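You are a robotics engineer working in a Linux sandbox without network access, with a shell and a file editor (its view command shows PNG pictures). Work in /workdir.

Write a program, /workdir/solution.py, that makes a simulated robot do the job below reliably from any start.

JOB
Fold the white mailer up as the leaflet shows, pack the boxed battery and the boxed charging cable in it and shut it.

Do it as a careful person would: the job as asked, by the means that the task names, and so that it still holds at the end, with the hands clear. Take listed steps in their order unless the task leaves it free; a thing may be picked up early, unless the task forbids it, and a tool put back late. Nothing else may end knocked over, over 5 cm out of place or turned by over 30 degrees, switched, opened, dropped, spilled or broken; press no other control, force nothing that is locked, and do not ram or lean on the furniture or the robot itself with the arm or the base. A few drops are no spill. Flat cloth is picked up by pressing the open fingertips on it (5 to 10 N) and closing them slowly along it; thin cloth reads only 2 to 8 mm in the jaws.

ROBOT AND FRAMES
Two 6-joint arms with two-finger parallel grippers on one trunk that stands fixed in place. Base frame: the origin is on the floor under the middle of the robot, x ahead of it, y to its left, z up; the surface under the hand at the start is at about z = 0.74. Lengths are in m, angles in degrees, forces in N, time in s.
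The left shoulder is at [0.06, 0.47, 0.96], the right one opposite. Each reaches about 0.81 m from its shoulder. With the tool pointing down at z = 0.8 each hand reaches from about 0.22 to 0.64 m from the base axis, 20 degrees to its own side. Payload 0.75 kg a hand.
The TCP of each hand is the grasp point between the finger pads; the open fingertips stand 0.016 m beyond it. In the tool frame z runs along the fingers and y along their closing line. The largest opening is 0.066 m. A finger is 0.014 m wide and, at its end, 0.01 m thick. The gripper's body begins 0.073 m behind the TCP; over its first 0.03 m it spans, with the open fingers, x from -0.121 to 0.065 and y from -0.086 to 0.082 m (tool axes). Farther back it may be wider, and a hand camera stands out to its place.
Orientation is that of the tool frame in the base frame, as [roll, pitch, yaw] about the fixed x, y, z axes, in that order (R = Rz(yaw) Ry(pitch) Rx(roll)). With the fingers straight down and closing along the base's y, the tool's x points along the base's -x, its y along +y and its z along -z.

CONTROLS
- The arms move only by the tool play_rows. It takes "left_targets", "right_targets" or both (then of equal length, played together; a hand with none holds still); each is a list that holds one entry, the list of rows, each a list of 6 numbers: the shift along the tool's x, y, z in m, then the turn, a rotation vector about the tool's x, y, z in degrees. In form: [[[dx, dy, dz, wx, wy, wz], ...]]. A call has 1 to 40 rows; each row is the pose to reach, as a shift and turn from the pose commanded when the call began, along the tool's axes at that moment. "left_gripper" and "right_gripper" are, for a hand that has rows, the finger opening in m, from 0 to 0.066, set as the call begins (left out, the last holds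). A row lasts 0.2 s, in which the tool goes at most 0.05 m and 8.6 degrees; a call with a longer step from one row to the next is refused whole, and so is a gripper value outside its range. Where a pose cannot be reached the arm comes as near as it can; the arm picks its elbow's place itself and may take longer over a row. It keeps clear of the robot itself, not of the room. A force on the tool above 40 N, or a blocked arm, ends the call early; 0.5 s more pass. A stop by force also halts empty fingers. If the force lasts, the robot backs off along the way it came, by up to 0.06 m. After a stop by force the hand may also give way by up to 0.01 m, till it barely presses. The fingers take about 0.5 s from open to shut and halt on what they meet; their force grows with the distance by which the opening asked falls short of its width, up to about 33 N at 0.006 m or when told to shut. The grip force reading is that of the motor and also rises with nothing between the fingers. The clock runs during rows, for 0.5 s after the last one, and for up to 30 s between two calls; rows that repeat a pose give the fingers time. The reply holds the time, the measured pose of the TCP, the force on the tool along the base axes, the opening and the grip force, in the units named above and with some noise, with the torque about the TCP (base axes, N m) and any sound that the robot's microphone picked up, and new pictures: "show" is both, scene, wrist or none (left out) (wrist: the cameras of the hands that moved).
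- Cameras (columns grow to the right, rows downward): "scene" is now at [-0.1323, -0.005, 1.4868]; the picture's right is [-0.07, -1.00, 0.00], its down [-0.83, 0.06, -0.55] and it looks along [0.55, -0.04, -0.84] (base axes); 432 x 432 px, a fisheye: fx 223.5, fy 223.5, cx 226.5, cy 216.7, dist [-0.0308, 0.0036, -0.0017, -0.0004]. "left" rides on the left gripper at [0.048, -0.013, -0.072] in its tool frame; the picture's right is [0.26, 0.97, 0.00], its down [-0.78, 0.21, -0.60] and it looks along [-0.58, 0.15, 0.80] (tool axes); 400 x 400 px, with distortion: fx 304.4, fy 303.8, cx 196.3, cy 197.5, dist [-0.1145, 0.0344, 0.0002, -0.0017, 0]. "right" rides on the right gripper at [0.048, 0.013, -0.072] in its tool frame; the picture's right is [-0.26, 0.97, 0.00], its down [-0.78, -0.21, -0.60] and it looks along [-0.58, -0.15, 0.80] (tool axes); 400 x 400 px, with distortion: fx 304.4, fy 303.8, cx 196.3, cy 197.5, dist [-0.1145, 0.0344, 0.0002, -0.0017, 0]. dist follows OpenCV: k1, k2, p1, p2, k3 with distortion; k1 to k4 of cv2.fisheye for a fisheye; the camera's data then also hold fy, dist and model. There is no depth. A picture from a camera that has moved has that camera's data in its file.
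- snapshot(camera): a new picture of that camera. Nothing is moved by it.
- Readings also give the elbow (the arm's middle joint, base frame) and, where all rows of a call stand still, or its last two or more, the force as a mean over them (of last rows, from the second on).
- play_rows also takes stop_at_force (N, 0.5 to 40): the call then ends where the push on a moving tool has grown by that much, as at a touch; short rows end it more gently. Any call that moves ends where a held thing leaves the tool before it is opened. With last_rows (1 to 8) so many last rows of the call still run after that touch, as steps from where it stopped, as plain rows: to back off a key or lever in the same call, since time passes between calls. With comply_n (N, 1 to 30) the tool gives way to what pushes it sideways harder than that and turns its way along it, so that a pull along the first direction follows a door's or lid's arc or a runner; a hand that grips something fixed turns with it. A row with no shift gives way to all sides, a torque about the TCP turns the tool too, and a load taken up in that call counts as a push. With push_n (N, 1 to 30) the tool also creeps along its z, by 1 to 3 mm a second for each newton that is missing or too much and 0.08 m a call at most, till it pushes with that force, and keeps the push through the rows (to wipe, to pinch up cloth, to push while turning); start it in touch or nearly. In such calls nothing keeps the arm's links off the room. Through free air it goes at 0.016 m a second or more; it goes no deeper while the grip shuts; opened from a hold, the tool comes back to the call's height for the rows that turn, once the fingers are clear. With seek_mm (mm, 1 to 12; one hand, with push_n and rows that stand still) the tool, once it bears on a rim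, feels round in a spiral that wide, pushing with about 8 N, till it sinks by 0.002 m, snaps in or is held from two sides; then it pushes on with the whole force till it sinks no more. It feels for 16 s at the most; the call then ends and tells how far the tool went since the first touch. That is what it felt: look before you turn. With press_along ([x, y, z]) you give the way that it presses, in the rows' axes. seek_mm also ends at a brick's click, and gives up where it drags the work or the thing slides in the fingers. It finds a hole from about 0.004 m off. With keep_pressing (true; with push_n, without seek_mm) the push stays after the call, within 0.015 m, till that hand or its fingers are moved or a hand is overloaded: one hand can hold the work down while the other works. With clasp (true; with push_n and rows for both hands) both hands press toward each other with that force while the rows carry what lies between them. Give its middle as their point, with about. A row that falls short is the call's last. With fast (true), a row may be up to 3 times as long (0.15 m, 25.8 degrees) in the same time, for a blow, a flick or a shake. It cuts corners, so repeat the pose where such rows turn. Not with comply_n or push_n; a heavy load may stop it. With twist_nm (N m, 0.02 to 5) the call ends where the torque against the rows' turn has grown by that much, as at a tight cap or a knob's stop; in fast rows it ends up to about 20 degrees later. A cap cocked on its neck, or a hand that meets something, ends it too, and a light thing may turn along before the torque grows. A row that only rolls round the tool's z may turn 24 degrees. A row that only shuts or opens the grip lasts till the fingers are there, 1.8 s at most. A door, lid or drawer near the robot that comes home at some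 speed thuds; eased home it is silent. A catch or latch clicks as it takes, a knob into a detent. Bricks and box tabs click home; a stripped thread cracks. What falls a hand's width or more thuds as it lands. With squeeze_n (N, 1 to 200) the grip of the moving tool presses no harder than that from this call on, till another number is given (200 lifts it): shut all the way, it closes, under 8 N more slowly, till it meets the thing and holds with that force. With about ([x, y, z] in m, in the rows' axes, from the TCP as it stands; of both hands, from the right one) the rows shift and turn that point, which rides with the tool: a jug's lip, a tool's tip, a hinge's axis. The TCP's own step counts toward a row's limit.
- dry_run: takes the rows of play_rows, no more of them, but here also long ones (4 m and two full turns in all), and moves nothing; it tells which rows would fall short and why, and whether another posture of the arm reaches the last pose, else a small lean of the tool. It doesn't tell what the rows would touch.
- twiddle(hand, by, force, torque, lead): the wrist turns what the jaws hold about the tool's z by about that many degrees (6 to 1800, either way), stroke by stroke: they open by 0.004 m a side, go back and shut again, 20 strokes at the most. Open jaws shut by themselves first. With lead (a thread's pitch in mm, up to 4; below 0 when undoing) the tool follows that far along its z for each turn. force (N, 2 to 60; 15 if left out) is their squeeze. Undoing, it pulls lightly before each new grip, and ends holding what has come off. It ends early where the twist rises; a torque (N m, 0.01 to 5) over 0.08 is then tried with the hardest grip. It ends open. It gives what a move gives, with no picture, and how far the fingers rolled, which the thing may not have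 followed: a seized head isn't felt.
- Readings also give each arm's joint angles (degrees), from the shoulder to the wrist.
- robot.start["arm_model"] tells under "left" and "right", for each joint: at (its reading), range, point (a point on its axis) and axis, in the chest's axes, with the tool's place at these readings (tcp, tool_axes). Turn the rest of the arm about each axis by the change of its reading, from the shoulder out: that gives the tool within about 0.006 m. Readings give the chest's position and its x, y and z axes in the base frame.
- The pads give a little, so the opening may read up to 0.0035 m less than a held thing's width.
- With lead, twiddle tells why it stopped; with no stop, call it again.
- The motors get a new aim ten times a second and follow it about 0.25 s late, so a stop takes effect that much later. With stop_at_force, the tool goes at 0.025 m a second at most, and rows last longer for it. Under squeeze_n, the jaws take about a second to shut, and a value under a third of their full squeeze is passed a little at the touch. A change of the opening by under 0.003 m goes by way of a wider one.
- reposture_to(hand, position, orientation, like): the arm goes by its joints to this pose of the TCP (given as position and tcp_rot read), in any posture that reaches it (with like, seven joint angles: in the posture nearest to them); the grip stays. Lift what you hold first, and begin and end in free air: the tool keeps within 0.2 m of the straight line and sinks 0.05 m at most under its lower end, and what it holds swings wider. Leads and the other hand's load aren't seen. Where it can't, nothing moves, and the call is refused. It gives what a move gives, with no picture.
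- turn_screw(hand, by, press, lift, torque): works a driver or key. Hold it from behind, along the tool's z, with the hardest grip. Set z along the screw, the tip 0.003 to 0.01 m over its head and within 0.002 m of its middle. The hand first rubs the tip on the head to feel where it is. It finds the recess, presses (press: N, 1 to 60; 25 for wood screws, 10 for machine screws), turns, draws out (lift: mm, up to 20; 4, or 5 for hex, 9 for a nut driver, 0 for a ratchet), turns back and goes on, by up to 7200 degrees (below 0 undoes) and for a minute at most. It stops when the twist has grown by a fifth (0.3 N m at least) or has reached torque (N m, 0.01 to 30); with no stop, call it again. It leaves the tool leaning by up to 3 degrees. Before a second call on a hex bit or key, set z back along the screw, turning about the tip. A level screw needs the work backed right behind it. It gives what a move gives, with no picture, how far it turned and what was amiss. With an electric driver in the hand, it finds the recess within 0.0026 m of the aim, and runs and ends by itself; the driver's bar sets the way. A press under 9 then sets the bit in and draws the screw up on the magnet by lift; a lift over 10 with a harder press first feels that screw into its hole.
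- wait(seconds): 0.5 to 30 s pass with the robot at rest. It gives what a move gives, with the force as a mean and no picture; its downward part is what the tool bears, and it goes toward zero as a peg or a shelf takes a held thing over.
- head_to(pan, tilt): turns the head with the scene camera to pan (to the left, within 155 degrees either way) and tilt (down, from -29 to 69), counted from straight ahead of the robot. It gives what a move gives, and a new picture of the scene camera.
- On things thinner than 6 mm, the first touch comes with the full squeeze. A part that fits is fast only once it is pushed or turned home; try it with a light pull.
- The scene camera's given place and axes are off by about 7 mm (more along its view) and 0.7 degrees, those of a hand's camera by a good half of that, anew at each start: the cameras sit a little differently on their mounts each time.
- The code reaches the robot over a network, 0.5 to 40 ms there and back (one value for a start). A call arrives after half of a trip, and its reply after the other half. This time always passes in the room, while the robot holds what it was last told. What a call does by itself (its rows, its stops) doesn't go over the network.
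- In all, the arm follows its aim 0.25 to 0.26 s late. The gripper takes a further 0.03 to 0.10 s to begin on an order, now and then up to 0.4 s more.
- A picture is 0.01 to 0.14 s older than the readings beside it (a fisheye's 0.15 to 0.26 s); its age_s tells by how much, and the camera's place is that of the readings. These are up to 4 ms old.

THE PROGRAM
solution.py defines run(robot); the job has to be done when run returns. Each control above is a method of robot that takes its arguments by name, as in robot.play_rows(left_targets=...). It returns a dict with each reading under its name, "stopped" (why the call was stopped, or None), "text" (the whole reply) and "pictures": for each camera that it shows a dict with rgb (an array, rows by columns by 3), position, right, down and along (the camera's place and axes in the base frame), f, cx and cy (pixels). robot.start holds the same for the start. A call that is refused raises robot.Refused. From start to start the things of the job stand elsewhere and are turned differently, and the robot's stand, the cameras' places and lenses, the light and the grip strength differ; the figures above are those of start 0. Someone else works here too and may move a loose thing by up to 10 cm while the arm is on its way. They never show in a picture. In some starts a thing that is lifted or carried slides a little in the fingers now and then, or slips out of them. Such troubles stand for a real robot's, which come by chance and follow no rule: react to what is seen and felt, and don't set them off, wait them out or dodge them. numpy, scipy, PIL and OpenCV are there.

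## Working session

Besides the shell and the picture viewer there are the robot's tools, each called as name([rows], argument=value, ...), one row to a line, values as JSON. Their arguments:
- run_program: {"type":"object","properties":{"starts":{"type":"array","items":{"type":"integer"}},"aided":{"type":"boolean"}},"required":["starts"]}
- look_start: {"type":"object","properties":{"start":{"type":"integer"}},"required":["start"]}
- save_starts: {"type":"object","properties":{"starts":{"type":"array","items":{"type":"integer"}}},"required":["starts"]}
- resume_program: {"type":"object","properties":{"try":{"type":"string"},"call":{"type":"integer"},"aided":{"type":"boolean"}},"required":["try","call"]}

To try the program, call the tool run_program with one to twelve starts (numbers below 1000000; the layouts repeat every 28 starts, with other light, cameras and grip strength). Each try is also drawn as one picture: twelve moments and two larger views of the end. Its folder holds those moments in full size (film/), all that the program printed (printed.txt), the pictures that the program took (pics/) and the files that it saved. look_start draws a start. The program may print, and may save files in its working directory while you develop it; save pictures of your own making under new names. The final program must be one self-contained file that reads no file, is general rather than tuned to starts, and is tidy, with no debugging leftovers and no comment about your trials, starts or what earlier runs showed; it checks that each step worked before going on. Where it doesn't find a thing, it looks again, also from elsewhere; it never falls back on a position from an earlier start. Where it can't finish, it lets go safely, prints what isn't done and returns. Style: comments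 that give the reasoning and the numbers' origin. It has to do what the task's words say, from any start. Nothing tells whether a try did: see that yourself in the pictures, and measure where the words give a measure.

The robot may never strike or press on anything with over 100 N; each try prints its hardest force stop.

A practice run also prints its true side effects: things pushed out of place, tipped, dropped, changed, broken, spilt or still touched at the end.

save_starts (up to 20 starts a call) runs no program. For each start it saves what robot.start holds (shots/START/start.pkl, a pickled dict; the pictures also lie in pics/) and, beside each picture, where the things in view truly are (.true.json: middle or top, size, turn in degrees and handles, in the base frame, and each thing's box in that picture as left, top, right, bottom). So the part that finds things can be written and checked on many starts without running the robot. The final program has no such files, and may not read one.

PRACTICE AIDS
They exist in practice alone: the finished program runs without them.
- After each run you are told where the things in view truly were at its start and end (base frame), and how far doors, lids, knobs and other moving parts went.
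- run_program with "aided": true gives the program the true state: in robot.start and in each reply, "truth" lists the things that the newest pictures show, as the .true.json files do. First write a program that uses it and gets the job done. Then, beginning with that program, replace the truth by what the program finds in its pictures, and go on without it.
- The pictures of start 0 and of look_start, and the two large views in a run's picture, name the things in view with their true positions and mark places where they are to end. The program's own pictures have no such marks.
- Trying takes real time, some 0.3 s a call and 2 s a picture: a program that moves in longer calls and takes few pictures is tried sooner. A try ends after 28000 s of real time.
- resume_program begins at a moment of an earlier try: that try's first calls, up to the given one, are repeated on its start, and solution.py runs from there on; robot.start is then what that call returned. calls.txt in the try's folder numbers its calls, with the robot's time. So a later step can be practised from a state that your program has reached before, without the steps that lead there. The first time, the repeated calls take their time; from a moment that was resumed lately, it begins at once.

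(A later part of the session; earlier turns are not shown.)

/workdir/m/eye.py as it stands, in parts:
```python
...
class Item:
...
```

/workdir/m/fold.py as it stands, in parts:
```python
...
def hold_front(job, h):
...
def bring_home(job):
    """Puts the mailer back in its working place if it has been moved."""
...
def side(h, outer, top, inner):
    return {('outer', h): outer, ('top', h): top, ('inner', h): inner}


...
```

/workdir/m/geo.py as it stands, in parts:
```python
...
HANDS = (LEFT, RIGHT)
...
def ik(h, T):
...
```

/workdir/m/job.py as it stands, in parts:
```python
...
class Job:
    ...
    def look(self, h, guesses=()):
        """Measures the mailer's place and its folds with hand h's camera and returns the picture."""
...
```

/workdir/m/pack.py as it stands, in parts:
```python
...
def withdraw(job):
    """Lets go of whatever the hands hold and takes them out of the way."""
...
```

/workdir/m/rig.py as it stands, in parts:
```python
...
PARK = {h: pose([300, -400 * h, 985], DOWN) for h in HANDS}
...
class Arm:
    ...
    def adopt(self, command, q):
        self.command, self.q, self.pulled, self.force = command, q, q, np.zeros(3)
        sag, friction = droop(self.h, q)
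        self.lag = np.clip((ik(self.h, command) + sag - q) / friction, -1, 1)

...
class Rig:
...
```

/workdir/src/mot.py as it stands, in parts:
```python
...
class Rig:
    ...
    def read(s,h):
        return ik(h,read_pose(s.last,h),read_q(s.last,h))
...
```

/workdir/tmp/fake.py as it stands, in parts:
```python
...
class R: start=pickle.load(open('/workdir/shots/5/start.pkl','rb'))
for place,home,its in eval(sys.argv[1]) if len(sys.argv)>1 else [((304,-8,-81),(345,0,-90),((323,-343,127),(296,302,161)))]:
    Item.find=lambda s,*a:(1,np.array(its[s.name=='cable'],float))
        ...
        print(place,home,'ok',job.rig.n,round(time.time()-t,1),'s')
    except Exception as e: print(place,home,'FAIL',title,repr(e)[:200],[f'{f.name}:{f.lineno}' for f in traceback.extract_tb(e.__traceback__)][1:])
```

```bash
cd /workdir; export OMP_NUM_THREADS=1; cat > tmp/fake2.py <<'E'
exec(open('/workdir/tmp/fake.py').read().split("for place,home,its")[0])
Item.find=lambda s,*a:(1,np.array((400,-300*s.side,0),float))
for d in ((60,50,10),(-40,-80,-15),(90,0,0),(0,100,0)):
  for folds in ({'front':86},{'front':86,'back':87,**side(1,90,90,90),**side(-1,90,90,90)}):
    job=Job(R); job.home=np.array((355,0,-90.)); job.place=job.home+d; job.folds.update(folds)
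    for h in HANDS: job.rig.arm[h].q=ik(h,PARK[h]); job.rig.arm[h].adopt(PARK[h],ik(h,PARK[h]))
    Rig.reposture=lambda s,h,T:s.arm[h].adopt(T,s.arm[h].q)
    try: bring_home(job); job.look(1); hold_front(job,-1); withdraw(job); print(d,'ok',job.rig.n)
    except Exception as e: print(d,'FAIL',repr(e)[:200],[f'{f.name}:{f.lineno}' for f in traceback.extract_tb(e.__traceback__)][1:])
E
python3 tmp/fake2.py
```

```text
(60, 50, 10) ok 25
(60, 50, 10) ok 25
(-40, -80, -15) FAIL Failed('the right hand cannot reach a pose [ 56.   8. 137.  54.  11. 110.]') ['bring_home:1120', 'hold_front:1103', 'pinch:1019', 'approach:861', 'travel:824', 'joints:290']
(-40, -80, -15) FAIL Failed('the right hand cannot reach a pose [ 56.   8. 137.  54.  11. 110.]') ['bring_home:1120', 'hold_front:1103', 'pinch:1019', 'approach:861', 'travel:824', 'joints:290']
(90, 0, 0) ok 26
(90, 0, 0) ok 26
(0, 100, 0) ok 25
(0, 100, 0) ok 25
```

run_program(starts=[0,1,2,3,4,6,7,8,10,11,12,13], aided=true)

```text
start 0: the program ran to its end; ended at 978 s after 497 calls; force stops 0; side effects: none; picture: runs/075_start0/film.png
truly, at the start (base frame, m): white mailer middle [0.354, -0.003, 0.741], turned -66.0 degrees; boxed battery middle [0.414, -0.304, 0.748], turned -157.0 degrees; white mailer inside top [0.357, -0.002, 0.742], turned -66.0 degrees; boxed charging cable middle [0.39, 0.247, 0.749], turned -104.0 degrees; white mailer right inner wall middle [0.429, -0.169, 0.741], turned to 0.0 degrees (shut 90.0, open 0.0); white mailer right wall top middle [0.416, -0.141, 0.741], turned to 0.0 degrees (shut 90.0, open 0.0); white mailer right front ear middle [0.326, -0.139, 0.741], turned to -0.0 degrees (shut 90.0, open 0.0); white mailer right outer wall middle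 [0.403, -0.113, 0.741], turned to -0.0 degrees (shut 90.0, open 0.0); white mailer left outer wall middle [0.304, 0.106, 0.741], turned to -0.0 degrees (shut 90.0, open 0.0); white mailer left back ear middle [0.381, 0.132, 0.741], turned to 0.0 degrees (shut 90.0, open 0.0); white mailer left wall top middle [0.292, 0.135, 0.741], turned to 0.0 degrees (shut 90.0, open 0.0); white mailer right back ear middle [0.473, -0.072, 0.741], turned to 0.0 degrees (shut 90.0, open 0.0); white mailer left inner wall middle [0.279, 0.163, 0.741], turned to 0.0 degrees (shut 90.0, open 0.0); white mailer front wall middle [0.279, -0.037, 0.741], turned to 0.0 degrees (shut 90.0, open 0.0); white mailer left front ear middle [0.234, 0.065, 0.741], turned to -0.0 degrees (shut 90.0, open 0.0); white mailer back wall middle [0.429, 0.031, 0.741], turned to -0.0 degrees (shut 90.0, open 0.0)
truly, at the end (base frame, m): replacement screen middle [0.305, -0.483, 0.754], turned -90.0 degrees; purple phone middle [0.305, -0.575, 0.757], turned -90.0 degrees; pressure plate middle [0.465, -0.483, 0.757], turned -90.0 degrees; phone board middle [0.385, -0.575, 0.746], turned -90.0 degrees; folded blue t-shirt middle [0.405, 0.596, 0.769], turned -89.0 degrees; folded blue t-shirt middle [0.411, 0.588, 0.749], turned -91.0 degrees; foam pad middle [0.465, -0.575, 0.755], turned -90.0 degrees; bed pad middle [0.305, -0.667, 0.755], turned -90.0 degrees; end stop middle [0.43, -0.669, 0.76], turned -90.0 degrees; end stop middle [0.498, -0.669, 0.76], turned -90.0 degrees
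truly, parts that move: white mailer right inner wall turns from 90 (shut) to 0 (open) degrees: 0 at the start, 0 to 108.4 on the way, 89.8 at the end; white mailer right wall top turns from 90 (shut) to 0 (open) degrees: 0 at the start, -1 to 102.8 on the way, 89.7 at the end; white mailer right front ear turns from 90 (shut) to 0 (open) degrees: -0 at the start, -22.1 to 146.3 on the way, 89.5 at the end; white mailer right outer wall turns from 90 (shut) to 0 (open) degrees: -0 at the start, -3.5 to 90.5 on the way, 89.5 at the end; white mailer left outer wall turns from 90 (shut) to 0 (open) degrees: -0 at the start, -0 to 90.5 on the way, 89.5 at the end; white mailer left back ear turns from 90 (shut) to 0 (open) degrees: 0 at the start, -72.3 to 145 on the way, 89.4 at the end; white mailer left wall top turns from 90 (shut) to 0 (open) degrees: 0 at the start, 0 to 102.7 on the way, 89.6 at the end; white mailer right back ear turns from 90 (shut) to 0 (open) degrees: 0 at the start, -21.2 to 146.7 on the way, 89.4 at the end

start 1: the program ran to its end; ended at 811 s after 396 calls; force stops 0; side effects: none; picture: runs/075_start1/film.png
truly, at the start (base frame, m): white mailer middle [0.297, -0.115, 0.741], turned -110.0 degrees; boxed battery middle [0.449, -0.424, 0.748], turned -97.0 degrees; white mailer inside top [0.301, -0.116, 0.742], turned -110.0 degrees; boxed charging cable middle [0.31, 0.158, 0.749], turned 93.0 degrees; white mailer left front ear middle [0.26, 0.018, 0.741], turned to -0.0 degrees (shut 90.0, open 0.0); white mailer left outer wall middle [0.339, -0.002, 0.741], turned to -0.0 degrees (shut 90.0, open 0.0); white mailer left wall top middle [0.35, 0.027, 0.741], turned to 0.0 degrees (shut 90.0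, open 0.0); white mailer left inner wall middle [0.361, 0.056, 0.741], turned to 0.0 degrees (shut 90.0, open 0.0); white mailer front wall middle [0.22, -0.086, 0.741], turned to 0.0 degrees (shut 90.0, open 0.0); white mailer left back ear middle [0.412, -0.038, 0.741], turned to 0.0 degrees (shut 90.0, open 0.0); white mailer back wall middle [0.375, -0.144, 0.741], turned to -0.0 degrees (shut 90.0, open 0.0); white mailer left lid wing middle [0.488, -0.075, 0.741], turned to 0.0 degrees (shut 90.0, open 0.0); white mailer right outer wall middle [0.256, -0.227, 0.741], turned to -0.0 degrees (shut 90.0, open 0.0); white mailer lid middle [0.451, -0.172, 0.741], turned to -0.0 degrees (shut 90.0, open 0.0); white mailer right back ear middle [0.334, -0.248, 0.741], turned to 0.0 degrees (shut 90.0, open 0.0); white mailer right lid wing middle [0.416, -0.27, 0.741], turned to 0.0 degrees (shut 90.0, open 0.0)
truly, at the end (base frame, m): white mailer middle [0.348, -0.003, 0.741], turned -92.0 degrees; boxed battery middle [0.349, -0.049, 0.75], turned 86.0 degrees; white mailer inside top [0.352, -0.003, 0.742], turned -92.0 degrees; boxed charging cable middle [0.492, 0.213, 0.749], turned -90.0 degrees; folded blue t-shirt middle [0.405, 0.496, 0.769], turned -89.0 degrees; folded blue t-shirt middle [0.411, 0.488, 0.749], turned -91.0 degrees; replacement screen middle [0.305, -0.583, 0.754], turned -90.0 degrees; white mailer right lid wing middle [0.405, -0.109, 0.853], turned to 0.2 degrees (shut 90.0, open 0.0); pressure plate middle [0.465, -0.583, 0.757], turned -90.0 degrees; white mailer left lid wing middle [0.412, 0.099, 0.853], turned to 1.1 degrees (shut 90.0, open 0.0); purple phone middle [0.305, -0.675, 0.757], turned -90.0 degrees; white mailer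 left wall top middle [0.351, 0.085, 0.799], turned to 89.2 degrees (shut 90.0, open 0.0); phone board middle [0.385, -0.675, 0.746], turned -90.0 degrees; white mailer left outer wall middle [0.351, 0.088, 0.77], turned to 89.5 degrees (shut 90.0, open 0.0); foam pad middle [0.465, -0.675, 0.755], turned -90.0 degrees; white mailer tuck flap middle [0.413, -0.005, 0.929], turned to -0.0 degrees (shut 90.0, open 0.0)
truly, parts that move: white mailer left front ear turns from 90 (shut) to 0 (open) degrees: -0 at the start, -25.7 to 146.1 on the way, 89.5 at the end; white mailer left outer wall turns from 90 (shut) to 0 (open) degrees: -0 at the start, -0 to 90.5 on the way, 89.5 at the end; white mailer left wall top turns from 90 (shut) to 0 (open) degrees: 0 at the start, -0.1 to 103 on the way, 89.2 at the end; white mailer left inner wall turns from 90 (shut) to 0 (open) degrees: 0 at the start, 0 to 109.8 on the way, 90.1 at the end; white mailer front wall turns from 90 (shut) to 0 (open) degrees: 0 at the start, 0 to 148.5 on the way, 89.5 at the end; white mailer left back ear turns from 90 (shut) to 0 (open) degrees: 0 at the start, -70.8 to 146.6 on the way, 89.4 at the end; white mailer back wall turns from 90 (shut) to 0 (open) degrees: -0 at the start, -0.1 to 103.4 on the way, 86.3 at the end; white mailer left lid wing turns from 90 (shut) to 0 (open) degrees: 0 at the start, 0 to 4.3 on the way, 1.1 at the end

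start 2: the program ran to its end; ended at 966 s after 475 calls; force stops 0; side effects: none; picture: runs/075_start2/film.png
truly, at the start (base frame, m): white mailer middle [0.365, 0.01, 0.741], turned -100.0 degrees; boxed battery middle [0.45, -0.31, 0.748], turned -30.0 degrees; white mailer inside top [0.369, 0.009, 0.742], turned -100.0 degrees; boxed charging cable middle [0.344, 0.289, 0.749], turned 66.0 degrees; white mailer left front ear middle [0.304, 0.134, 0.741], turned to -0.0 degrees (shut 90.0, open 0.0); white mailer left outer wall middle [0.385, 0.128, 0.741], turned to -0.0 degrees (shut 90.0, open 0.0); white mailer left wall top middle [0.391, 0.159, 0.741], turned to 0.0 degrees (shut 90.0, open 0.0); white mailer left inner wall middle [0.396, 0.189, 0.741], turned to 0.0 degrees (shut 90.0, open 0.0); white mailer front wall middle [0.284, 0.024, 0.741], turned to 0.0 degrees (shut 90.0, open 0.0); white mailer left back ear middle [0.464, 0.107, 0.741], turned to 0.0 degrees (shut 90.0, open 0.0); white mailer back wall middle [0.447, -0.004, 0.741], turned to -0.0 degrees (shut 90.0, open 0.0); white mailer left lid wing middle [0.546, 0.085, 0.741], turned to 0.0 degrees (shut 90.0, open 0.0); white mailer right front ear middle [0.267, -0.087, 0.741], turned to -0.0 degrees (shut 90.0, open 0.0); white mailer right outer wall middle [0.345, -0.108, 0.741], turned to -0.0 degrees (shut 90.0, open 0.0); white mailer right inner wall middle [0.335, -0.17, 0.741], turned to 0.0 degrees (shut 90.0, open 0.0); white mailer right wall top middle [0.34, -0.139, 0.741], turned to 0.0 degrees (shut 90.0, open 0.0)
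truly, at the end (base frame, m): replacement screen middle [0.355, -0.483, 0.754], turned -90.0 degrees; purple phone middle [0.355, -0.575, 0.757], turned -90.0 degrees; phone board middle [0.435, -0.575, 0.746], turned -90.0 degrees; pressure plate middle [0.515, -0.483, 0.757], turned -90.0 degrees; folded blue t-shirt middle [0.455, 0.596, 0.769], turned -89.0 degrees; folded blue t-shirt middle [0.461, 0.588, 0.749], turned -91.0 degrees; bed pad middle [0.355, -0.667, 0.755], turned -90.0 degrees; foam pad middle [0.515, -0.575, 0.755], turned -90.0 degrees; end stop middle [0.48, -0.669, 0.76], turned -90.0 degrees; end stop middle [0.548, -0.669, 0.76], turned -90.0 degrees; white mailer lid middle [0.361, -0.007, 0.799], turned to 93.0 degrees (shut 90.0, open 0.0)
truly, parts that move: white mailer left front ear turns from 90 (shut) to 0 (open) degrees: -0 at the start, -22.7 to 149.1 on the way, 89.5 at the end; white mailer left outer wall turns from 90 (shut) to 0 (open) degrees: -0 at the start, -0 to 90.5 on the way, 89.5 at the end; white mailer left wall top turns from 90 (shut) to 0 (open) degrees: 0 at the start, 0 to 103.1 on the way, 90.5 at the end; white mailer left inner wall turns from 90 (shut) to 0 (open) degrees: 0 at the start, 0 to 108.8 on the way, 88.8 at the end; white mailer front wall turns from 90 (shut) to 0 (open) degrees: 0 at the start, 0 to 147.5 on the way, 89.5 at the end; white mailer left back ear turns from 90 (shut) to 0 (open) degrees: 0 at the start, -72.6 to 148.2 on the way, 89.4 at the end; white mailer back wall turns from 90 (shut) to 0 (open) degrees: -0 at the start, -0.1 to 102.6 on the way, 86.8 at the end; white mailer left lid wing turns from 90 (shut) to 0 (open) degrees: 0 at the start, 0 to 157.3 on the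 way, 91.5 at the end

start 3: the program ran to its end; ended at 968 s after 480 calls; force stops 0; side effects: none; picture: runs/075_start3/film.png
truly, at the start (base frame, m): white mailer middle [0.351, -0.007, 0.741], turned -56.0 degrees; boxed battery middle [0.363, -0.34, 0.748], turned 131.0 degrees; white mailer inside top [0.354, -0.004, 0.742], turned -56.0 degrees; boxed charging cable middle [0.379, 0.253, 0.749], turned 56.0 degrees; white mailer left back ear middle [0.356, 0.131, 0.741], turned to 0.0 degrees (shut 90.0, open 0.0); white mailer left outer wall middle [0.284, 0.093, 0.741], turned to -0.0 degrees (shut 90.0, open 0.0); white mailer left wall top middle [0.267, 0.119, 0.741], turned to 0.0 degrees (shut 90.0, open 0.0); white mailer back wall middle [0.42, 0.039, 0.741], turned to -0.0 degrees (shut 90.0, open 0.0); white mailer left inner wall middle [0.25, 0.145, 0.741], turned to 0.0 degrees (shut 90.0, open 0.0); white mailer left lid wing middle [0.431, 0.172, 0.741], turned to 0.0 degrees (shut 90.0, open 0.0); white mailer left front ear middle [0.222, 0.042, 0.741], turned to -0.0 degrees (shut 90.0, open 0.0); white mailer right front ear middle [0.346, -0.144, 0.741], turned to -0.0 degrees (shut 90.0, open 0.0); white mailer lid middle [0.487, 0.084, 0.741], turned to -0.0 degrees (shut 90.0, open 0.0); white mailer front wall middle [0.283, -0.052, 0.741], turned to 0.0 degrees (shut 90.0, open 0.0); white mailer right outer wall middle [0.417, -0.106, 0.741], turned to -0.0 degrees (shut 90.0, open 0.0); white mailer right wall top middle [0.435, -0.132, 0.741], turned to 0.0 degrees (shut 90.0, open 0.0)
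truly, at the end (base frame, m): replacement screen middle [0.305, -0.533, 0.754], turned -90.0 degrees; folded blue t-shirt middle [0.405, 0.546, 0.769], turned -89.0 degrees; folded blue t-shirt middle [0.411, 0.538, 0.749], turned -91.0 degrees; pressure plate middle [0.465, -0.533, 0.757], turned -90.0 degrees; purple phone middle [0.305, -0.625, 0.757], turned -90.0 degrees; phone board middle [0.385, -0.625, 0.746], turned -90.0 degrees; foam pad middle [0.465, -0.625, 0.755], turned -90.0 degrees; bed pad middle [0.305, -0.717, 0.755], turned -90.0 degrees; end stop middle [0.43, -0.719, 0.76], turned -90.0 degrees; end stop middle [0.498, -0.719, 0.76], turned -90.0 degrees; white mailer lid middle [0.349, -0.009, 0.799], turned to 94.0 degrees (shut 90.0, open 0.0)
truly, parts that move: white mailer left back ear turns from 90 (shut) to 0 (open) degrees: 0 at the start, -72.9 to 146 on the way, 89.4 at the end; white mailer left outer wall turns from 90 (shut) to 0 (open) degrees: -0 at the start, -0 to 90.5 on the way, 89.5 at the end; white mailer left wall top turns from 90 (shut) to 0 (open) degrees: 0 at the start, 0 to 102.3 on the way, 89.7 at the end; white mailer back wall turns from 90 (shut) to 0 (open) degrees: -0 at the start, -0.1 to 101.5 on the way, 85.8 at the end; white mailer left inner wall turns from 90 (shut) to 0 (open) degrees: 0 at the start, 0 to 107.5 on the way, 89.6 at the end; white mailer left lid wing turns from 90 (shut) to 0 (open) degrees: 0 at the start, 0 to 160.8 on the way, 94.1 at the end; white mailer left front ear turns from 90 (shut) to 0 (open) degrees: -0 at the start, -22.5 to 148.2 on the way, 89.5 at the end; white mailer right front ear turns from 90 (shut) to 0 (open) degrees: -0 at the start, -22.5 to 148.7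 on the way, 89.5 at the end

start 4: the program ran to its end; ended at 963 s after 467 calls; force stops 0; side effects: none; picture: runs/075_start4/film.png
truly, at the start (base frame, m): white mailer middle [0.288, 0.027, 0.741], turned -111.0 degrees; boxed battery middle [0.321, -0.375, 0.748], turned -117.0 degrees; white mailer inside top [0.292, 0.026, 0.742], turned -111.0 degrees; boxed charging cable middle [0.51, 0.336, 0.749], turned -18.0 degrees; white mailer left back ear middle [0.404, 0.101, 0.741], turned to 0.0 degrees (shut 90.0, open 0.0); white mailer left wall top middle [0.343, 0.168, 0.741], turned to 0.0 degrees (shut 90.0, open 0.0); white mailer left outer wall middle [0.332, 0.139, 0.741], turned to -0.0 degrees (shut 90.0, open 0.0); white mailer left inner wall middle [0.355, 0.196, 0.741], turned to 0.0 degrees (shut 90.0, open 0.0); white mailer left lid wing middle [0.48, 0.063, 0.741], turned to 0.0 degrees (shut 90.0, open 0.0); white mailer left front ear middle [0.254, 0.161, 0.741], turned to -0.0 degrees (shut 90.0, open 0.0); white mailer back wall middle [0.365, -0.003, 0.741], turned to -0.0 degrees (shut 90.0, open 0.0); white mailer lid middle [0.44, -0.033, 0.741], turned to -0.0 degrees (shut 90.0, open 0.0); white mailer front wall middle [0.211, 0.057, 0.741], turned to 0.0 degrees (shut 90.0, open 0.0); white mailer right back ear middle [0.322, -0.107, 0.741], turned to 0.0 degrees (shut 90.0, open 0.0); white mailer right lid wing middle [0.404, -0.13, 0.741], turned to 0.0 degrees (shut 90.0, open 0.0); white mailer right inner wall middle [0.221, -0.142, 0.741], turned to 0.0 degrees (shut 90.0, open 0.0)
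truly, at the end (base frame, m): replacement screen middle [0.305, -0.483, 0.754], turned -90.0 degrees; purple phone middle [0.305, -0.575, 0.757], turned -90.0 degrees; pressure plate middle [0.465, -0.483, 0.757], turned -90.0 degrees; folded blue t-shirt middle [0.405, 0.596, 0.769], turned -89.0 degrees; phone board middle [0.385, -0.575, 0.746], turned -90.0 degrees; folded blue t-shirt middle [0.411, 0.588, 0.749], turned -91.0 degrees; foam pad middle [0.465, -0.575, 0.755], turned -90.0 degrees; bed pad middle [0.305, -0.667, 0.755], turned -90.0 degrees; end stop middle [0.43, -0.669, 0.76], turned -90.0 degrees; end stop middle [0.498, -0.669, 0.76], turned -90.0 degrees; white mailer lid middle [0.346, -0.006, 0.799], turned to 94.2 degrees (shut 90.0, open 0.0)
truly, parts that move: white mailer left back ear turns from 90 (shut) to 0 (open) degrees: 0 at the start, -71.8 to 146.1 on the way, 89.4 at the end; white mailer left wall top turns from 90 (shut) to 0 (open) degrees: 0 at the start, -0.1 to 102.5 on the way, 89.2 at the end; white mailer left outer wall turns from 90 (shut) to 0 (open) degrees: -0 at the start, -0 to 90.5 on the way, 89.5 at the end; white mailer left inner wall turns from 90 (shut) to 0 (open) degrees: 0 at the start, 0 to 108.6 on the way, 90.1 at the end; white mailer left lid wing turns from 90 (shut) to 0 (open) degrees: 0 at the start, 0 to 159.4 on the way, 93.4 at the end; white mailer left front ear turns from 90 (shut) to 0 (open) degrees: -0 at the start, -24.9 to 148.1 on the way, 89.5 at the end; white mailer back wall turns from 90 (shut) to 0 (open) degrees: -0 at the start, -0.1 to 148.1 on the way, 85.8 at the end; white mailer lid turns from 90 (shut) to 0 (open) degrees: -0 at the start, -2.1 to 94.2 on the way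, 94.2 at the end

start 6: the program ran to its end; ended at 656 s after 163 calls; force stops 0; side effects: none; picture: runs/075_start6/film.png
truly, at the start (base frame, m): white mailer middle [0.333, -0.018, 0.741], turned -74.0 degrees; boxed battery middle [0.557, -0.361, 0.748], turned 66.0 degrees; white mailer inside top [0.337, -0.017, 0.742], turned -74.0 degrees; boxed charging cable middle [0.316, 0.289, 0.749], turned 64.0 degrees; white mailer left back ear middle [0.381, 0.112, 0.741], turned to 0.0 degrees (shut 90.0, open 0.0); white mailer left inner wall middle [0.284, 0.157, 0.741], turned to 0.0 degrees (shut 90.0, open 0.0); white mailer left wall top middle [0.292, 0.128, 0.741], turned to 0.0 degrees (shut 90.0, open 0.0); white mailer left lid wing middle [0.464, 0.127, 0.741], turned to 0.0 degrees (shut 90.0, open 0.0); white mailer left outer wall middle [0.301, 0.098, 0.741], turned to -0.0 degrees (shut 90.0, open 0.0); white mailer right front ear middle [0.286, -0.147, 0.741], turned to -0.0 degrees (shut 90.0, open 0.0); white mailer right outer wall middle [0.366, -0.133, 0.741], turned to -0.0 degrees (shut 90.0, open 0.0); white mailer right wall top middle [0.375, -0.163, 0.741], turned to 0.0 degrees (shut 90.0, open 0.0); white mailer right inner wall middle [0.383, -0.193, 0.741], turned to 0.0 degrees (shut 90.0, open 0.0); white mailer back wall middle [0.413, 0.005, 0.741], turned to -0.0 degrees (shut 90.0, open 0.0); white mailer left front ear middle [0.225, 0.068, 0.741], turned to -0.0 degrees (shut 90.0, open 0.0); white mailer lid middle [0.491, 0.027, 0.741], turned to -0.0 degrees (shut 90.0, open 0.0)
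truly, at the end (base frame, m): white mailer middle [0.333, -0.018, 0.741], turned -74.0 degrees; boxed battery middle [0.557, -0.361, 0.748], turned 66.0 degrees; white mailer inside top [0.337, -0.017, 0.742], turned -74.0 degrees; boxed charging cable middle [0.316, 0.289, 0.749], turned 64.0 degrees; replacement screen middle [0.355, -0.533, 0.754], turned -90.0 degrees; folded blue t-shirt middle [0.455, 0.546, 0.769], turned -89.0 degrees; folded blue t-shirt middle [0.461, 0.538, 0.749], turned -91.0 degrees; purple phone middle [0.355, -0.625, 0.757], turned -90.0 degrees; white mailer right inner wall middle [0.383, -0.193, 0.741], turned to 0.0 degrees (shut 90.0, open 0.0); pressure plate middle [0.515, -0.533, 0.757], turned -90.0 degrees; white mailer left inner wall middle [0.284, 0.157, 0.741], turned to 0.0 degrees (shut 90.0, open 0.0); phone board middle [0.435, -0.625, 0.746], turned -90.0 degrees; white mailer right front ear middle [0.286, -0.147, 0.741], turned to -0.0 degrees (shut 90.0, open 0.0); white mailer left wall top middle [0.292, 0.128, 0.741], turned to 0.0 degrees (shut 90.0, open 0.0); white mailer right outer wall middle [0.366, -0.133, 0.741], turned to -0.0 degrees (shut 90.0, open 0.0); white mailer left back ear middle [0.381, 0.112, 0.741], turned to 0.0 degrees (shut 90.0, open 0.0)
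truly, parts that move: white mailer left back ear turns from 90 (shut) to 0 (open) degrees: 0 at the start, 0 to 0 on the way, 0 at the end; white mailer left inner wall turns from 90 (shut) to 0 (open) degrees: 0 at the start, 0 to 0 on the way, 0 at the end; white mailer left wall top turns from 90 (shut) to 0 (open) degrees: 0 at the start, 0 to 0 on the way, 0 at the end; white mailer left lid wing turns from 90 (shut) to 0 (open) degrees: 0 at the start, 0 to 0 on the way, 0 at the end; white mailer left outer wall turns from 90 (shut) to 0 (open) degrees: -0 at the start, -0 to -0 on the way, -0 at the end; white mailer right front ear turns from 90 (shut) to 0 (open) degrees: -0 at the start, -0 to -0 on the way, -0 at the end; white mailer right outer wall turns from 90 (shut) to 0 (open) degrees: -0 at the start, -0 to -0 on the way, -0 at the end; white mailer right wall top turns from 90 (shut) to 0 (open) degrees: 0 at the start, 0 to 0 on the way, 0 at the end

start 7: the program ran to its end; ended at 811 s after 398 calls; force stops 0; side effects: none; picture: runs/075_start7/film.png
truly, at the start (base frame, m): white mailer middle [0.349, -0.092, 0.741], turned -108.0 degrees; boxed battery middle [0.298, -0.35, 0.748], turned 45.0 degrees; white mailer inside top [0.353, -0.094, 0.742], turned -108.0 degrees; boxed charging cable middle [0.504, 0.246, 0.749], turned 80.0 degrees; white mailer left outer wall middle [0.387, 0.022, 0.741], turned to -0.0 degrees (shut 90.0, open 0.0); white mailer left front ear middle [0.308, 0.039, 0.741], turned to -0.0 degrees (shut 90.0, open 0.0); white mailer left wall top middle [0.397, 0.051, 0.741], turned to 0.0 degrees (shut 90.0, open 0.0); white mailer left inner wall middle [0.406, 0.081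, 0.741], turned to 0.0 degrees (shut 90.0, open 0.0); white mailer left back ear middle [0.461, -0.012, 0.741], turned to 0.0 degrees (shut 90.0, open 0.0); white mailer front wall middle [0.271, -0.067, 0.741], turned to 0.0 degrees (shut 90.0, open 0.0); white mailer right inner wall middle [0.292, -0.265, 0.741], turned to 0.0 degrees (shut 90.0, open 0.0); white mailer right wall top middle [0.302, -0.236, 0.741], turned to 0.0 degrees (shut 90.0, open 0.0); white mailer right back ear middle [0.391, -0.224, 0.741], turned to 0.0 degrees (shut 90.0, open 0.0); white mailer right outer wall middle [0.312, -0.206, 0.741], turned to -0.0 degrees (shut 90.0, open 0.0); white mailer back wall middle [0.428, -0.118, 0.741], turned to -0.0 degrees (shut 90.0, open 0.0); white mailer right lid wing middle [0.474, -0.243, 0.741], turned to 0.0 degrees (shut 90.0, open 0.0)
truly, at the end (base frame, m): white mailer middle [0.341, -0.012, 0.741], turned -93.0 degrees; boxed battery middle [0.345, -0.058, 0.75], turned -87.0 degrees; white mailer inside top [0.345, -0.012, 0.742], turned -93.0 degrees; boxed charging cable middle [0.504, 0.246, 0.749], turned 80.0 degrees; replacement screen middle [0.305, -0.533, 0.754], turned -90.0 degrees; folded blue t-shirt middle [0.405, 0.546, 0.769], turned -89.0 degrees; folded blue t-shirt middle [0.411, 0.538, 0.749], turned -91.0 degrees; pressure plate middle [0.465, -0.533, 0.757], turned -90.0 degrees; purple phone middle [0.305, -0.625, 0.757], turned -90.0 degrees; white mailer right lid wing middle [0.397, -0.119, 0.853], turned to 0.1 degrees (shut 90.0, open 0.0); phone board middle [0.385, -0.625, 0.746], turned -90.0 degrees; white mailer left lid wing middle [0.406, 0.089, 0.852], turned to 1.2 degrees (shut 90.0,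 open 0.0); foam pad middle [0.465, -0.625, 0.755], turned -90.0 degrees; bed pad middle [0.305, -0.717, 0.755], turned -90.0 degrees; white mailer left outer wall middle [0.345, 0.079, 0.77], turned to 89.5 degrees (shut 90.0, open 0.0); white mailer tuck flap middle [0.407, -0.015, 0.929], turned to -0.0 degrees (shut 90.0, open 0.0)
truly, parts that move: white mailer left outer wall turns from 90 (shut) to 0 (open) degrees: -0 at the start, -0 to 90.5 on the way, 89.5 at the end; white mailer left front ear turns from 90 (shut) to 0 (open) degrees: -0 at the start, -24.9 to 147.1 on the way, 89.5 at the end; white mailer left wall top turns from 90 (shut) to 0 (open) degrees: 0 at the start, 0 to 103.1 on the way, 88.5 at the end; white mailer left inner wall turns from 90 (shut) to 0 (open) degrees: 0 at the start, 0 to 108 on the way, 90.8 at the end; white mailer left back ear turns from 90 (shut) to 0 (open) degrees: 0 at the start, -72.3 to 147 on the way, 89.4 at the end; white mailer front wall turns from 90 (shut) to 0 (open) degrees: 0 at the start, 0 to 148.3 on the way, 89.9 at the end; white mailer right inner wall turns from 90 (shut) to 0 (open) degrees: 0 at the start, 0 to 109.5 on the way, 88.4 at the end; white mailer right wall top turns from 90 (shut) to 0 (open) degrees: 0 at the start, -0.7 to 102.9 on the way, 91.9 at the end

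start 8: the program ran to its end; ended at 148 s after 79 calls; force stops 0; side effects: none; picture: runs/075_start8/film.png
truly, at the start (base frame, m): white mailer middle [0.337, -0.063, 0.741], turned -89.0 degrees; boxed battery middle [0.456, -0.395, 0.748], turned -55.0 degrees; white mailer inside top [0.341, -0.063, 0.742], turned -89.0 degrees; boxed charging cable middle [0.355, 0.252, 0.749], turned -154.0 degrees; pressure plate middle [0.465, -0.533, 0.757], turned -90.0 degrees; white mailer left front ear middle [0.255, 0.048, 0.741], turned to -0.0 degrees (shut 90.0, open 0.0); white mailer left outer wall middle [0.336, 0.057, 0.741], turned to -0.0 degrees (shut 90.0, open 0.0); white mailer right inner wall middle [0.34, -0.245, 0.741], turned to 0.0 degrees (shut 90.0, open 0.0); white mailer left wall top middle [0.335, 0.088, 0.741], turned to 0.0 degrees (shut 90.0, open 0.0); white mailer left inner wall middle [0.335, 0.119, 0.741], turned to 0.0 degrees (shut 90.0, open 0.0); white mailer right back ear middle [0.42, -0.174, 0.741], turned to 0.0 degrees (shut 90.0, open 0.0); white mailer front wall middle [0.255, -0.064, 0.741], turned to 0.0 degrees (shut 90.0, open 0.0); white mailer right lid wing middle [0.504, -0.165, 0.741], turned to 0.0 degrees (shut 90.0, open 0.0); white mailer left back ear middle [0.417, 0.05, 0.741], turned to 0.0 degrees (shut 90.0, open 0.0); replacement screen middle [0.305, -0.533, 0.754], turned -90.0 degrees; white mailer right outer wall middle [0.339, -0.183, 0.741], turned to -0.0 degrees (shut 90.0, open 0.0)
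truly, at the end (base frame, m): white mailer middle [0.337, -0.063, 0.741], turned -89.0 degrees; boxed battery middle [0.456, -0.395, 0.748], turned -55.0 degrees; white mailer inside top [0.341, -0.063, 0.742], turned -89.0 degrees; boxed charging cable middle [0.355, 0.252, 0.749], turned -154.0 degrees; replacement screen middle [0.305, -0.533, 0.754], turned -90.0 degrees; folded blue t-shirt middle [0.405, 0.546, 0.769], turned -89.0 degrees; white mailer right inner wall middle [0.34, -0.245, 0.741], turned to 0.0 degrees (shut 90.0, open 0.0); folded blue t-shirt middle [0.411, 0.538, 0.749], turned -91.0 degrees; white mailer right wall top middle [0.34, -0.214, 0.741], turned to 0.0 degrees (shut 90.0, open 0.0); pressure plate middle [0.465, -0.533, 0.757], turned -90.0 degrees; purple phone middle [0.305, -0.625, 0.757], turned -90.0 degrees; white mailer right outer wall middle [0.339, -0.183, 0.741], turned to -0.0 degrees (shut 90.0, open 0.0); white mailer right front ear middle [0.258, -0.176, 0.741], turned to -0.0 degrees (shut 90.0, open 0.0); phone board middle [0.385, -0.625, 0.746], turned -90.0 degrees; white mailer right back ear middle [0.42, -0.174, 0.741], turned to 0.0 degrees (shut 90.0, open 0.0); foam pad middle [0.465, -0.625, 0.755], turned -90.0 degrees
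truly, parts that move: white mailer left front ear turns from 90 (shut) to 0 (open) degrees: -0 at the start, -0 to -0 on the way, -0 at the end; white mailer left outer wall turns from 90 (shut) to 0 (open) degrees: -0 at the start, -0 to -0 on the way, -0 at the end; white mailer right inner wall turns from 90 (shut) to 0 (open) degrees: 0 at the start, 0 to 0 on the way, 0 at the end; white mailer left wall top turns from 90 (shut) to 0 (open) degrees: 0 at the start, 0 to 0 on the way, 0 at the end; white mailer left inner wall turns from 90 (shut) to 0 (open) degrees: 0 at the start, 0 to 0 on the way, 0 at the end; white mailer right back ear turns from 90 (shut) to 0 (open) degrees: 0 at the start, 0 to 0 on the way, 0 at the end; white mailer front wall turns from 90 (shut) to 0 (open) degrees: 0 at the start, 0 to 0 on the way, 0 at the end; white mailer right lid wing turns from 90 (shut) to 0 (open) degrees: 0 at the start, 0 to 0 on the way, 0 at the end

start 10: the program ran to its end; ended at 1071 s after 522 calls; force stops 0; side effects: none; picture: runs/075_start10/film.png
truly, at the start (base frame, m): white mailer middle [0.405, -0.083, 0.741], turned -123.0 degrees; boxed battery middle [0.5, -0.357, 0.748], turned 164.0 degrees; white mailer inside top [0.408, -0.085, 0.742], turned -123.0 degrees; boxed charging cable middle [0.536, 0.292, 0.749], turned 81.0 degrees; white mailer right wall top middle [0.323, -0.21, 0.741], turned to 0.0 degrees (shut 90.0, open 0.0); white mailer right inner wall middle [0.306, -0.236, 0.741], turned to 0.0 degrees (shut 90.0, open 0.0); white mailer right outer wall middle [0.339, -0.184, 0.741], turned to -0.0 degrees (shut 90.0, open 0.0); white mailer right back ear middle [0.412, -0.221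, 0.741], turned to 0.0 degrees (shut 90.0, open 0.0); white mailer right front ear middle [0.276, -0.133, 0.741], turned to -0.0 degrees (shut 90.0, open 0.0); white mailer right lid wing middle [0.487, -0.26, 0.741], turned to 0.0 degrees (shut 90.0, open 0.0); white mailer back wall middle [0.474, -0.128, 0.741], turned to -0.0 degrees (shut 90.0, open 0.0); white mailer left front ear middle [0.397, 0.055, 0.741], turned to -0.0 degrees (shut 90.0, open 0.0); white mailer front wall middle [0.336, -0.039, 0.741], turned to 0.0 degrees (shut 90.0, open 0.0); white mailer lid middle [0.542, -0.172, 0.741], turned to -0.0 degrees (shut 90.0, open 0.0); white mailer left outer wall middle [0.47, 0.018, 0.741], turned to -0.0 degrees (shut 90.0, open 0.0); white mailer left wall top middle [0.487, 0.044, 0.741], turned to 0.0 degrees (shut 90.0, open 0.0)
truly, at the end (base frame, m): replacement screen middle [0.355, -0.533, 0.754], turned -90.0 degrees; folded blue t-shirt middle [0.455, 0.546, 0.769], turned -89.0 degrees; folded blue t-shirt middle [0.461, 0.538, 0.749], turned -91.0 degrees; purple phone middle [0.355, -0.625, 0.757], turned -90.0 degrees; pressure plate middle [0.515, -0.533, 0.757], turned -90.0 degrees; phone board middle [0.435, -0.625, 0.746], turned -90.0 degrees; foam pad middle [0.515, -0.625, 0.755], turned -90.0 degrees; bed pad middle [0.355, -0.717, 0.755], turned -90.0 degrees; end stop middle [0.48, -0.719, 0.76], turned -90.0 degrees; white mailer lid middle [0.362, -0.013, 0.799], turned to 94.6 degrees (shut 90.0, open 0.0)
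truly, parts that move: white mailer right wall top turns from 90 (shut) to 0 (open) degrees: 0 at the start, -0.9 to 101.2 on the way, 89 at the end; white mailer right inner wall turns from 90 (shut) to 0 (open) degrees: 0 at the start, 0 to 109 on the way, 90.4 at the end; white mailer right outer wall turns from 90 (shut) to 0 (open) degrees: -0 at the start, -4 to 90.5 on the way, 89.5 at the end; white mailer right back ear turns from 90 (shut) to 0 (open) degrees: 0 at the start, -20.2 to 148.7 on the way, 89.4 at the end; white mailer right front ear turns from 90 (shut) to 0 (open) degrees: -0 at the start, -27.7 to 151.1 on the way, 89.5 at the end; white mailer right lid wing turns from 90 (shut) to 0 (open) degrees: 0 at the start, 0 to 160.9 on the way, 94 at the end; white mailer back wall turns from 90 (shut) to 0 (open) degrees: -0 at the start, -0.1 to 149.2 on the way, 85.6 at the end; white mailer left front ear turns from 90 (shut) to 0 (open) degrees: -0 at the start, -27.7 to 154.8 on the way, 89.5 at the end

start 11: the program ran to its end; ended at 848 s after 409 calls; force stops 0; side effects: none; picture: runs/075_start11/film.png
truly, at the start (base frame, m): white mailer middle [0.356, 0.086, 0.741], turned -102.0 degrees; boxed battery middle [0.336, -0.231, 0.748], turned -92.0 degrees; white mailer inside top [0.36, 0.085, 0.742], turned -102.0 degrees; boxed charging cable middle [0.383, 0.418, 0.749], turned -177.0 degrees; white mailer right outer wall middle [0.332, -0.031, 0.741], turned to -0.0 degrees (shut 90.0, open 0.0); white mailer right wall top middle [0.326, -0.062, 0.741], turned to 0.0 degrees (shut 90.0, open 0.0); white mailer right inner wall middle [0.319, -0.092, 0.741], turned to 0.0 degrees (shut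 90.0, open 0.0); white mailer right back ear middle [0.413, -0.04, 0.741], turned to 0.0 degrees (shut 90.0, open 0.0); white mailer right front ear middle [0.254, -0.007, 0.741], turned to -0.0 degrees (shut 90.0, open 0.0); white mailer back wall middle [0.437, 0.07, 0.741], turned to -0.0 degrees (shut 90.0, open 0.0); white mailer right lid wing middle [0.497, -0.049, 0.741], turned to 0.0 degrees (shut 90.0, open 0.0); white mailer front wall middle [0.275, 0.103, 0.741], turned to 0.0 degrees (shut 90.0, open 0.0); white mailer lid middle [0.516, 0.053, 0.741], turned to -0.0 degrees (shut 90.0, open 0.0); white mailer left wall top middle [0.386, 0.234, 0.741], turned to 0.0 degrees (shut 90.0, open 0.0); white mailer left front ear middle [0.299, 0.212, 0.741], turned to -0.0 degrees (shut 90.0, open 0.0); white mailer left outer wall middle [0.38, 0.204, 0.741], turned to -0.0 degrees (shut 90.0, open 0.0)
truly, at the end (base frame, m): white mailer middle [0.356, 0.009, 0.741], turned -91.0 degrees; boxed battery middle [0.358, -0.035, 0.75], turned 90.0 degrees; white mailer inside top [0.36, 0.009, 0.742], turned -91.0 degrees; boxed charging cable middle [0.383, 0.418, 0.749], turned -177.0 degrees; replacement screen middle [0.355, -0.383, 0.754], turned -90.0 degrees; purple phone middle [0.355, -0.475, 0.757], turned -90.0 degrees; phone board middle [0.435, -0.475, 0.746], turned -90.0 degrees; bed pad middle [0.355, -0.567, 0.755], turned -90.0 degrees; pressure plate middle [0.515, -0.383, 0.757], turned -90.0 degrees; foam pad middle [0.515, -0.475, 0.755], turned -90.0 degrees; end stop middle [0.48, -0.569, 0.76], turned -90.0 degrees; white mailer left lid wing middle [0.417, 0.112, 0.852], turned to 1.2 degrees (shut 90.0, open 0.0); white mailer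 right lid wing middle [0.416, -0.096, 0.852], turned to 0.0 degrees (shut 90.0, open 0.0); end stop middle [0.548, -0.569, 0.76], turned -90.0 degrees; white mailer left outer wall middle [0.357, 0.1, 0.77], turned to 89.5 degrees (shut 90.0, open 0.0); folded blue t-shirt middle [0.455, 0.696, 0.769], turned -89.0 degrees
truly, parts that move: white mailer right outer wall turns from 90 (shut) to 0 (open) degrees: -0 at the start, -3.7 to 90.5 on the way, 89.6 at the end; white mailer right wall top turns from 90 (shut) to 0 (open) degrees: 0 at the start, -1.1 to 102.8 on the way, 91.4 at the end; white mailer right inner wall turns from 90 (shut) to 0 (open) degrees: 0 at the start, 0 to 108 on the way, 88.9 at the end; white mailer right back ear turns from 90 (shut) to 0 (open) degrees: 0 at the start, -18.7 to 149 on the way, 89.4 at the end; white mailer right front ear turns from 90 (shut) to 0 (open) degrees: -0 at the start, -23.9 to 152 on the way, 89.5 at the end; white mailer back wall turns from 90 (shut) to 0 (open) degrees: -0 at the start, -0.1 to 100.9 on the way, 85.9 at the end; white mailer right lid wing turns from 90 (shut) to 0 (open) degrees: 0 at the start, 0 to 0 on the way, 0 at the end; white mailer front wall turns from 90 (shut) to 0 (open) degrees: 0 at the start, 0 to 147.9 on the way, 90 at the end

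start 12: the program ran to its end; ended at 1060 s after 430 calls; force stops 0; side effects: none; picture: runs/075_start12/film.png
truly, at the start (base frame, m): white mailer middle [0.297, 0.068, 0.741], turned -91.0 degrees; boxed battery middle [0.538, -0.212, 0.748], turned 123.0 degrees; white mailer inside top [0.301, 0.068, 0.742], turned -91.0 degrees; boxed charging cable middle [0.521, 0.329, 0.749], turned 27.0 degrees; white mailer left back ear middle [0.381, 0.178, 0.741], turned to 0.0 degrees (shut 90.0, open 0.0); white mailer left wall top middle [0.301, 0.219, 0.741], turned to 0.0 degrees (shut 90.0, open 0.0); white mailer left inner wall middle [0.302, 0.25, 0.741], turned to 0.0 degrees (shut 90.0, open 0.0); white mailer left outer wall middle [0.3, 0.188, 0.741], turned to -0.0 degrees (shut 90.0, open 0.0); white mailer left lid wing middle [0.465, 0.168, 0.741], turned to 0.0 degrees (shut 90.0, open 0.0); white mailer left front ear middle [0.219, 0.182, 0.741], turned to -0.0 degrees (shut 90.0, open 0.0); white mailer back wall middle [0.38, 0.066, 0.741], turned to -0.0 degrees (shut 90.0, open 0.0); end stop middle [0.43, -0.619, 0.76], turned -90.0 degrees; bed pad middle [0.305, -0.617, 0.755], turned -90.0 degrees; white mailer lid middle [0.461, 0.064, 0.741], turned to -0.0 degrees (shut 90.0, open 0.0); white mailer front wall middle [0.215, 0.07, 0.741], turned to 0.0 degrees (shut 90.0, open 0.0); end stop middle [0.498, -0.619, 0.76], turned -90.0 degrees
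truly, at the end (base frame, m): white mailer middle [0.34, 0.006, 0.741], turned -90.0 degrees; boxed battery middle [0.538, -0.212, 0.748], turned 123.0 degrees; white mailer inside top [0.344, 0.006, 0.742], turned -90.0 degrees; boxed charging cable middle [0.521, 0.329, 0.749], turned 27.0 degrees; replacement screen middle [0.305, -0.433, 0.754], turned -90.0 degrees; purple phone middle [0.305, -0.525, 0.757], turned -90.0 degrees; pressure plate middle [0.465, -0.433, 0.757], turned -90.0 degrees; phone board middle [0.385, -0.525, 0.746], turned -90.0 degrees; foam pad middle [0.465, -0.525, 0.755], turned -90.0 degrees; bed pad middle [0.305, -0.617, 0.755], turned -90.0 degrees; white mailer left lid wing middle [0.4, 0.11, 0.852], turned to 1.1 degrees (shut 90.0, open 0.0); white mailer right lid wing middle [0.401, -0.098, 0.853], turned to 0.0 degrees (shut 90.0, open 0.0); end stop middle [0.43, -0.619, 0.76], turned -90.0 degrees; folded blue t-shirt middle [0.405, 0.646, 0.769], turned -89.0 degrees; folded blue t-shirt middle [0.411, 0.638, 0.749], turned -91.0 degrees; white mailer left wall top middle [0.34, 0.095, 0.799], turned to 88.9 degrees (shut 90.0, open 0.0)
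truly, parts that move: white mailer left back ear turns from 90 (shut) to 0 (open) degrees: 0 at the start, -72.2 to 145.8 on the way, 89.4 at the end; white mailer left wall top turns from 90 (shut) to 0 (open) degrees: 0 at the start, -0.2 to 102.5 on the way, 88.9 at the end; white mailer left inner wall turns from 90 (shut) to 0 (open) degrees: 0 at the start, 0 to 104.1 on the way, 90.4 at the end; white mailer left outer wall turns from 90 (shut) to 0 (open) degrees: -0 at the start, -0 to 90.5 on the way, 89.5 at the end; white mailer left lid wing turns from 90 (shut) to 0 (open) degrees: 0 at the start, 0 to 4.1 on the way, 1.1 at the end; white mailer left front ear turns from 90 (shut) to 0 (open) degrees: -0 at the start, -23.7 to 148.4 on the way, 89.5 at the end; white mailer back wall turns from 90 (shut) to 0 (open) degrees: -0 at the start, -0.1 to 149.1 on the way, 85.9 at the end; white mailer lid turns from 90 (shut) to 0 (open) degrees: -0 at the start, -0.2 to 3.3 on the way, 0.6 at the end

start 13: the program ran to its end; ended at 1140 s after 612 calls; force stops 1, the hardest at 42 N; side effects: none; picture: runs/075_start13/film.png
truly, at the start (base frame, m): white mailer middle [0.335, 0.02, 0.741], turned -86.0 degrees; boxed battery middle [0.378, -0.295, 0.748], turned -40.0 degrees; white mailer inside top [0.339, 0.02, 0.742], turned -86.0 degrees; boxed charging cable middle [0.254, 0.341, 0.749], turned 105.0 degrees; white mailer right wall top middle [0.345, -0.131, 0.741], turned to 0.0 degrees (shut 90.0, open 0.0); white mailer right inner wall middle [0.347, -0.162, 0.741], turned to 0.0 degrees (shut 90.0, open 0.0); white mailer right outer wall middle [0.343, -0.1, 0.741], turned to -0.0 degrees (shut 90.0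, open 0.0); white mailer right front ear middle [0.262, -0.097, 0.741], turned to -0.0 degrees (shut 90.0, open 0.0); white mailer right back ear middle [0.423, -0.087, 0.741], turned to 0.0 degrees (shut 90.0, open 0.0); white mailer left inner wall middle [0.324, 0.202, 0.741], turned to 0.0 degrees (shut 90.0, open 0.0); white mailer left wall top middle [0.326, 0.171, 0.741], turned to 0.0 degrees (shut 90.0, open 0.0); white mailer front wall middle [0.253, 0.015, 0.741], turned to 0.0 degrees (shut 90.0, open 0.0); white mailer left outer wall middle [0.328, 0.14, 0.741], turned to -0.0 degrees (shut 90.0, open 0.0); white mailer left back ear middle [0.409, 0.137, 0.741], turned to 0.0 degrees (shut 90.0, open 0.0); white mailer back wall middle [0.418, 0.025, 0.741], turned to -0.0 degrees (shut 90.0, open 0.0); white mailer right lid wing middle [0.507, -0.074, 0.741], turned to 0.0 degrees (shut 90.0, open 0.0)
truly, at the end (base frame, m): white mailer middle [0.341, -0.004, 0.741], turned -88.0 degrees; boxed battery middle [0.35, -0.048, 0.75], turned 100.0 degrees; white mailer inside top [0.345, -0.004, 0.742], turned -88.0 degrees; boxed charging cable middle [0.343, -0.027, 0.767], turned -88.0 degrees; replacement screen middle [0.305, -0.483, 0.754], turned -90.0 degrees; purple phone middle [0.305, -0.575, 0.757], turned -90.0 degrees; pressure plate middle [0.465, -0.483, 0.757], turned -90.0 degrees; phone board middle [0.385, -0.575, 0.746], turned -90.0 degrees; folded blue t-shirt middle [0.405, 0.596, 0.769], turned -89.0 degrees; folded blue t-shirt middle [0.411, 0.588, 0.749], turned -91.0 degrees; foam pad middle [0.465, -0.575, 0.755], turned -90.0 degrees; bed pad middle [0.305, -0.667, 0.755], turned -90.0 degrees; end stop middle [0.43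, -0.669, 0.76], turned -90.0 degrees; end stop middle [0.498, -0.669, 0.76], turned -90.0 degrees; white mailer tuck flap middle [0.383, -0.003, 0.919], turned to 55.5 degrees (shut 90.0, open 0.0); white mailer lid middle [0.402, -0.002, 0.851], turned to 1.6 degrees (shut 90.0, open 0.0)
truly, parts that move: white mailer right wall top turns from 90 (shut) to 0 (open) degrees: 0 at the start, -0.8 to 102.6 on the way, 88.3 at the end; white mailer right inner wall turns from 90 (shut) to 0 (open) degrees: 0 at the start, 0 to 108.5 on the way, 91.1 at the end; white mailer right outer wall turns from 90 (shut) to 0 (open) degrees: -0 at the start, -3.1 to 90.5 on the way, 89.5 at the end; white mailer right front ear turns from 90 (shut) to 0 (open) degrees: -0 at the start, -21.6 to 148.4 on the way, 89.5 at the end; white mailer right back ear turns from 90 (shut) to 0 (open) degrees: 0 at the start, -20.1 to 150.6 on the way, 89.4 at the end; white mailer left inner wall turns from 90 (shut) to 0 (open) degrees: 0 at the start, 0 to 108.6 on the way, 90.1 at the end; white mailer left wall top turns from 90 (shut) to 0 (open) degrees: 0 at the start, 0 to 103.1 on the way, 89.2 at the end; white mailer front wall turns from 90 (shut) to 0 (open) degrees: 0 at the start, 0 to 147.1 on the way, 89.9 at the end
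```

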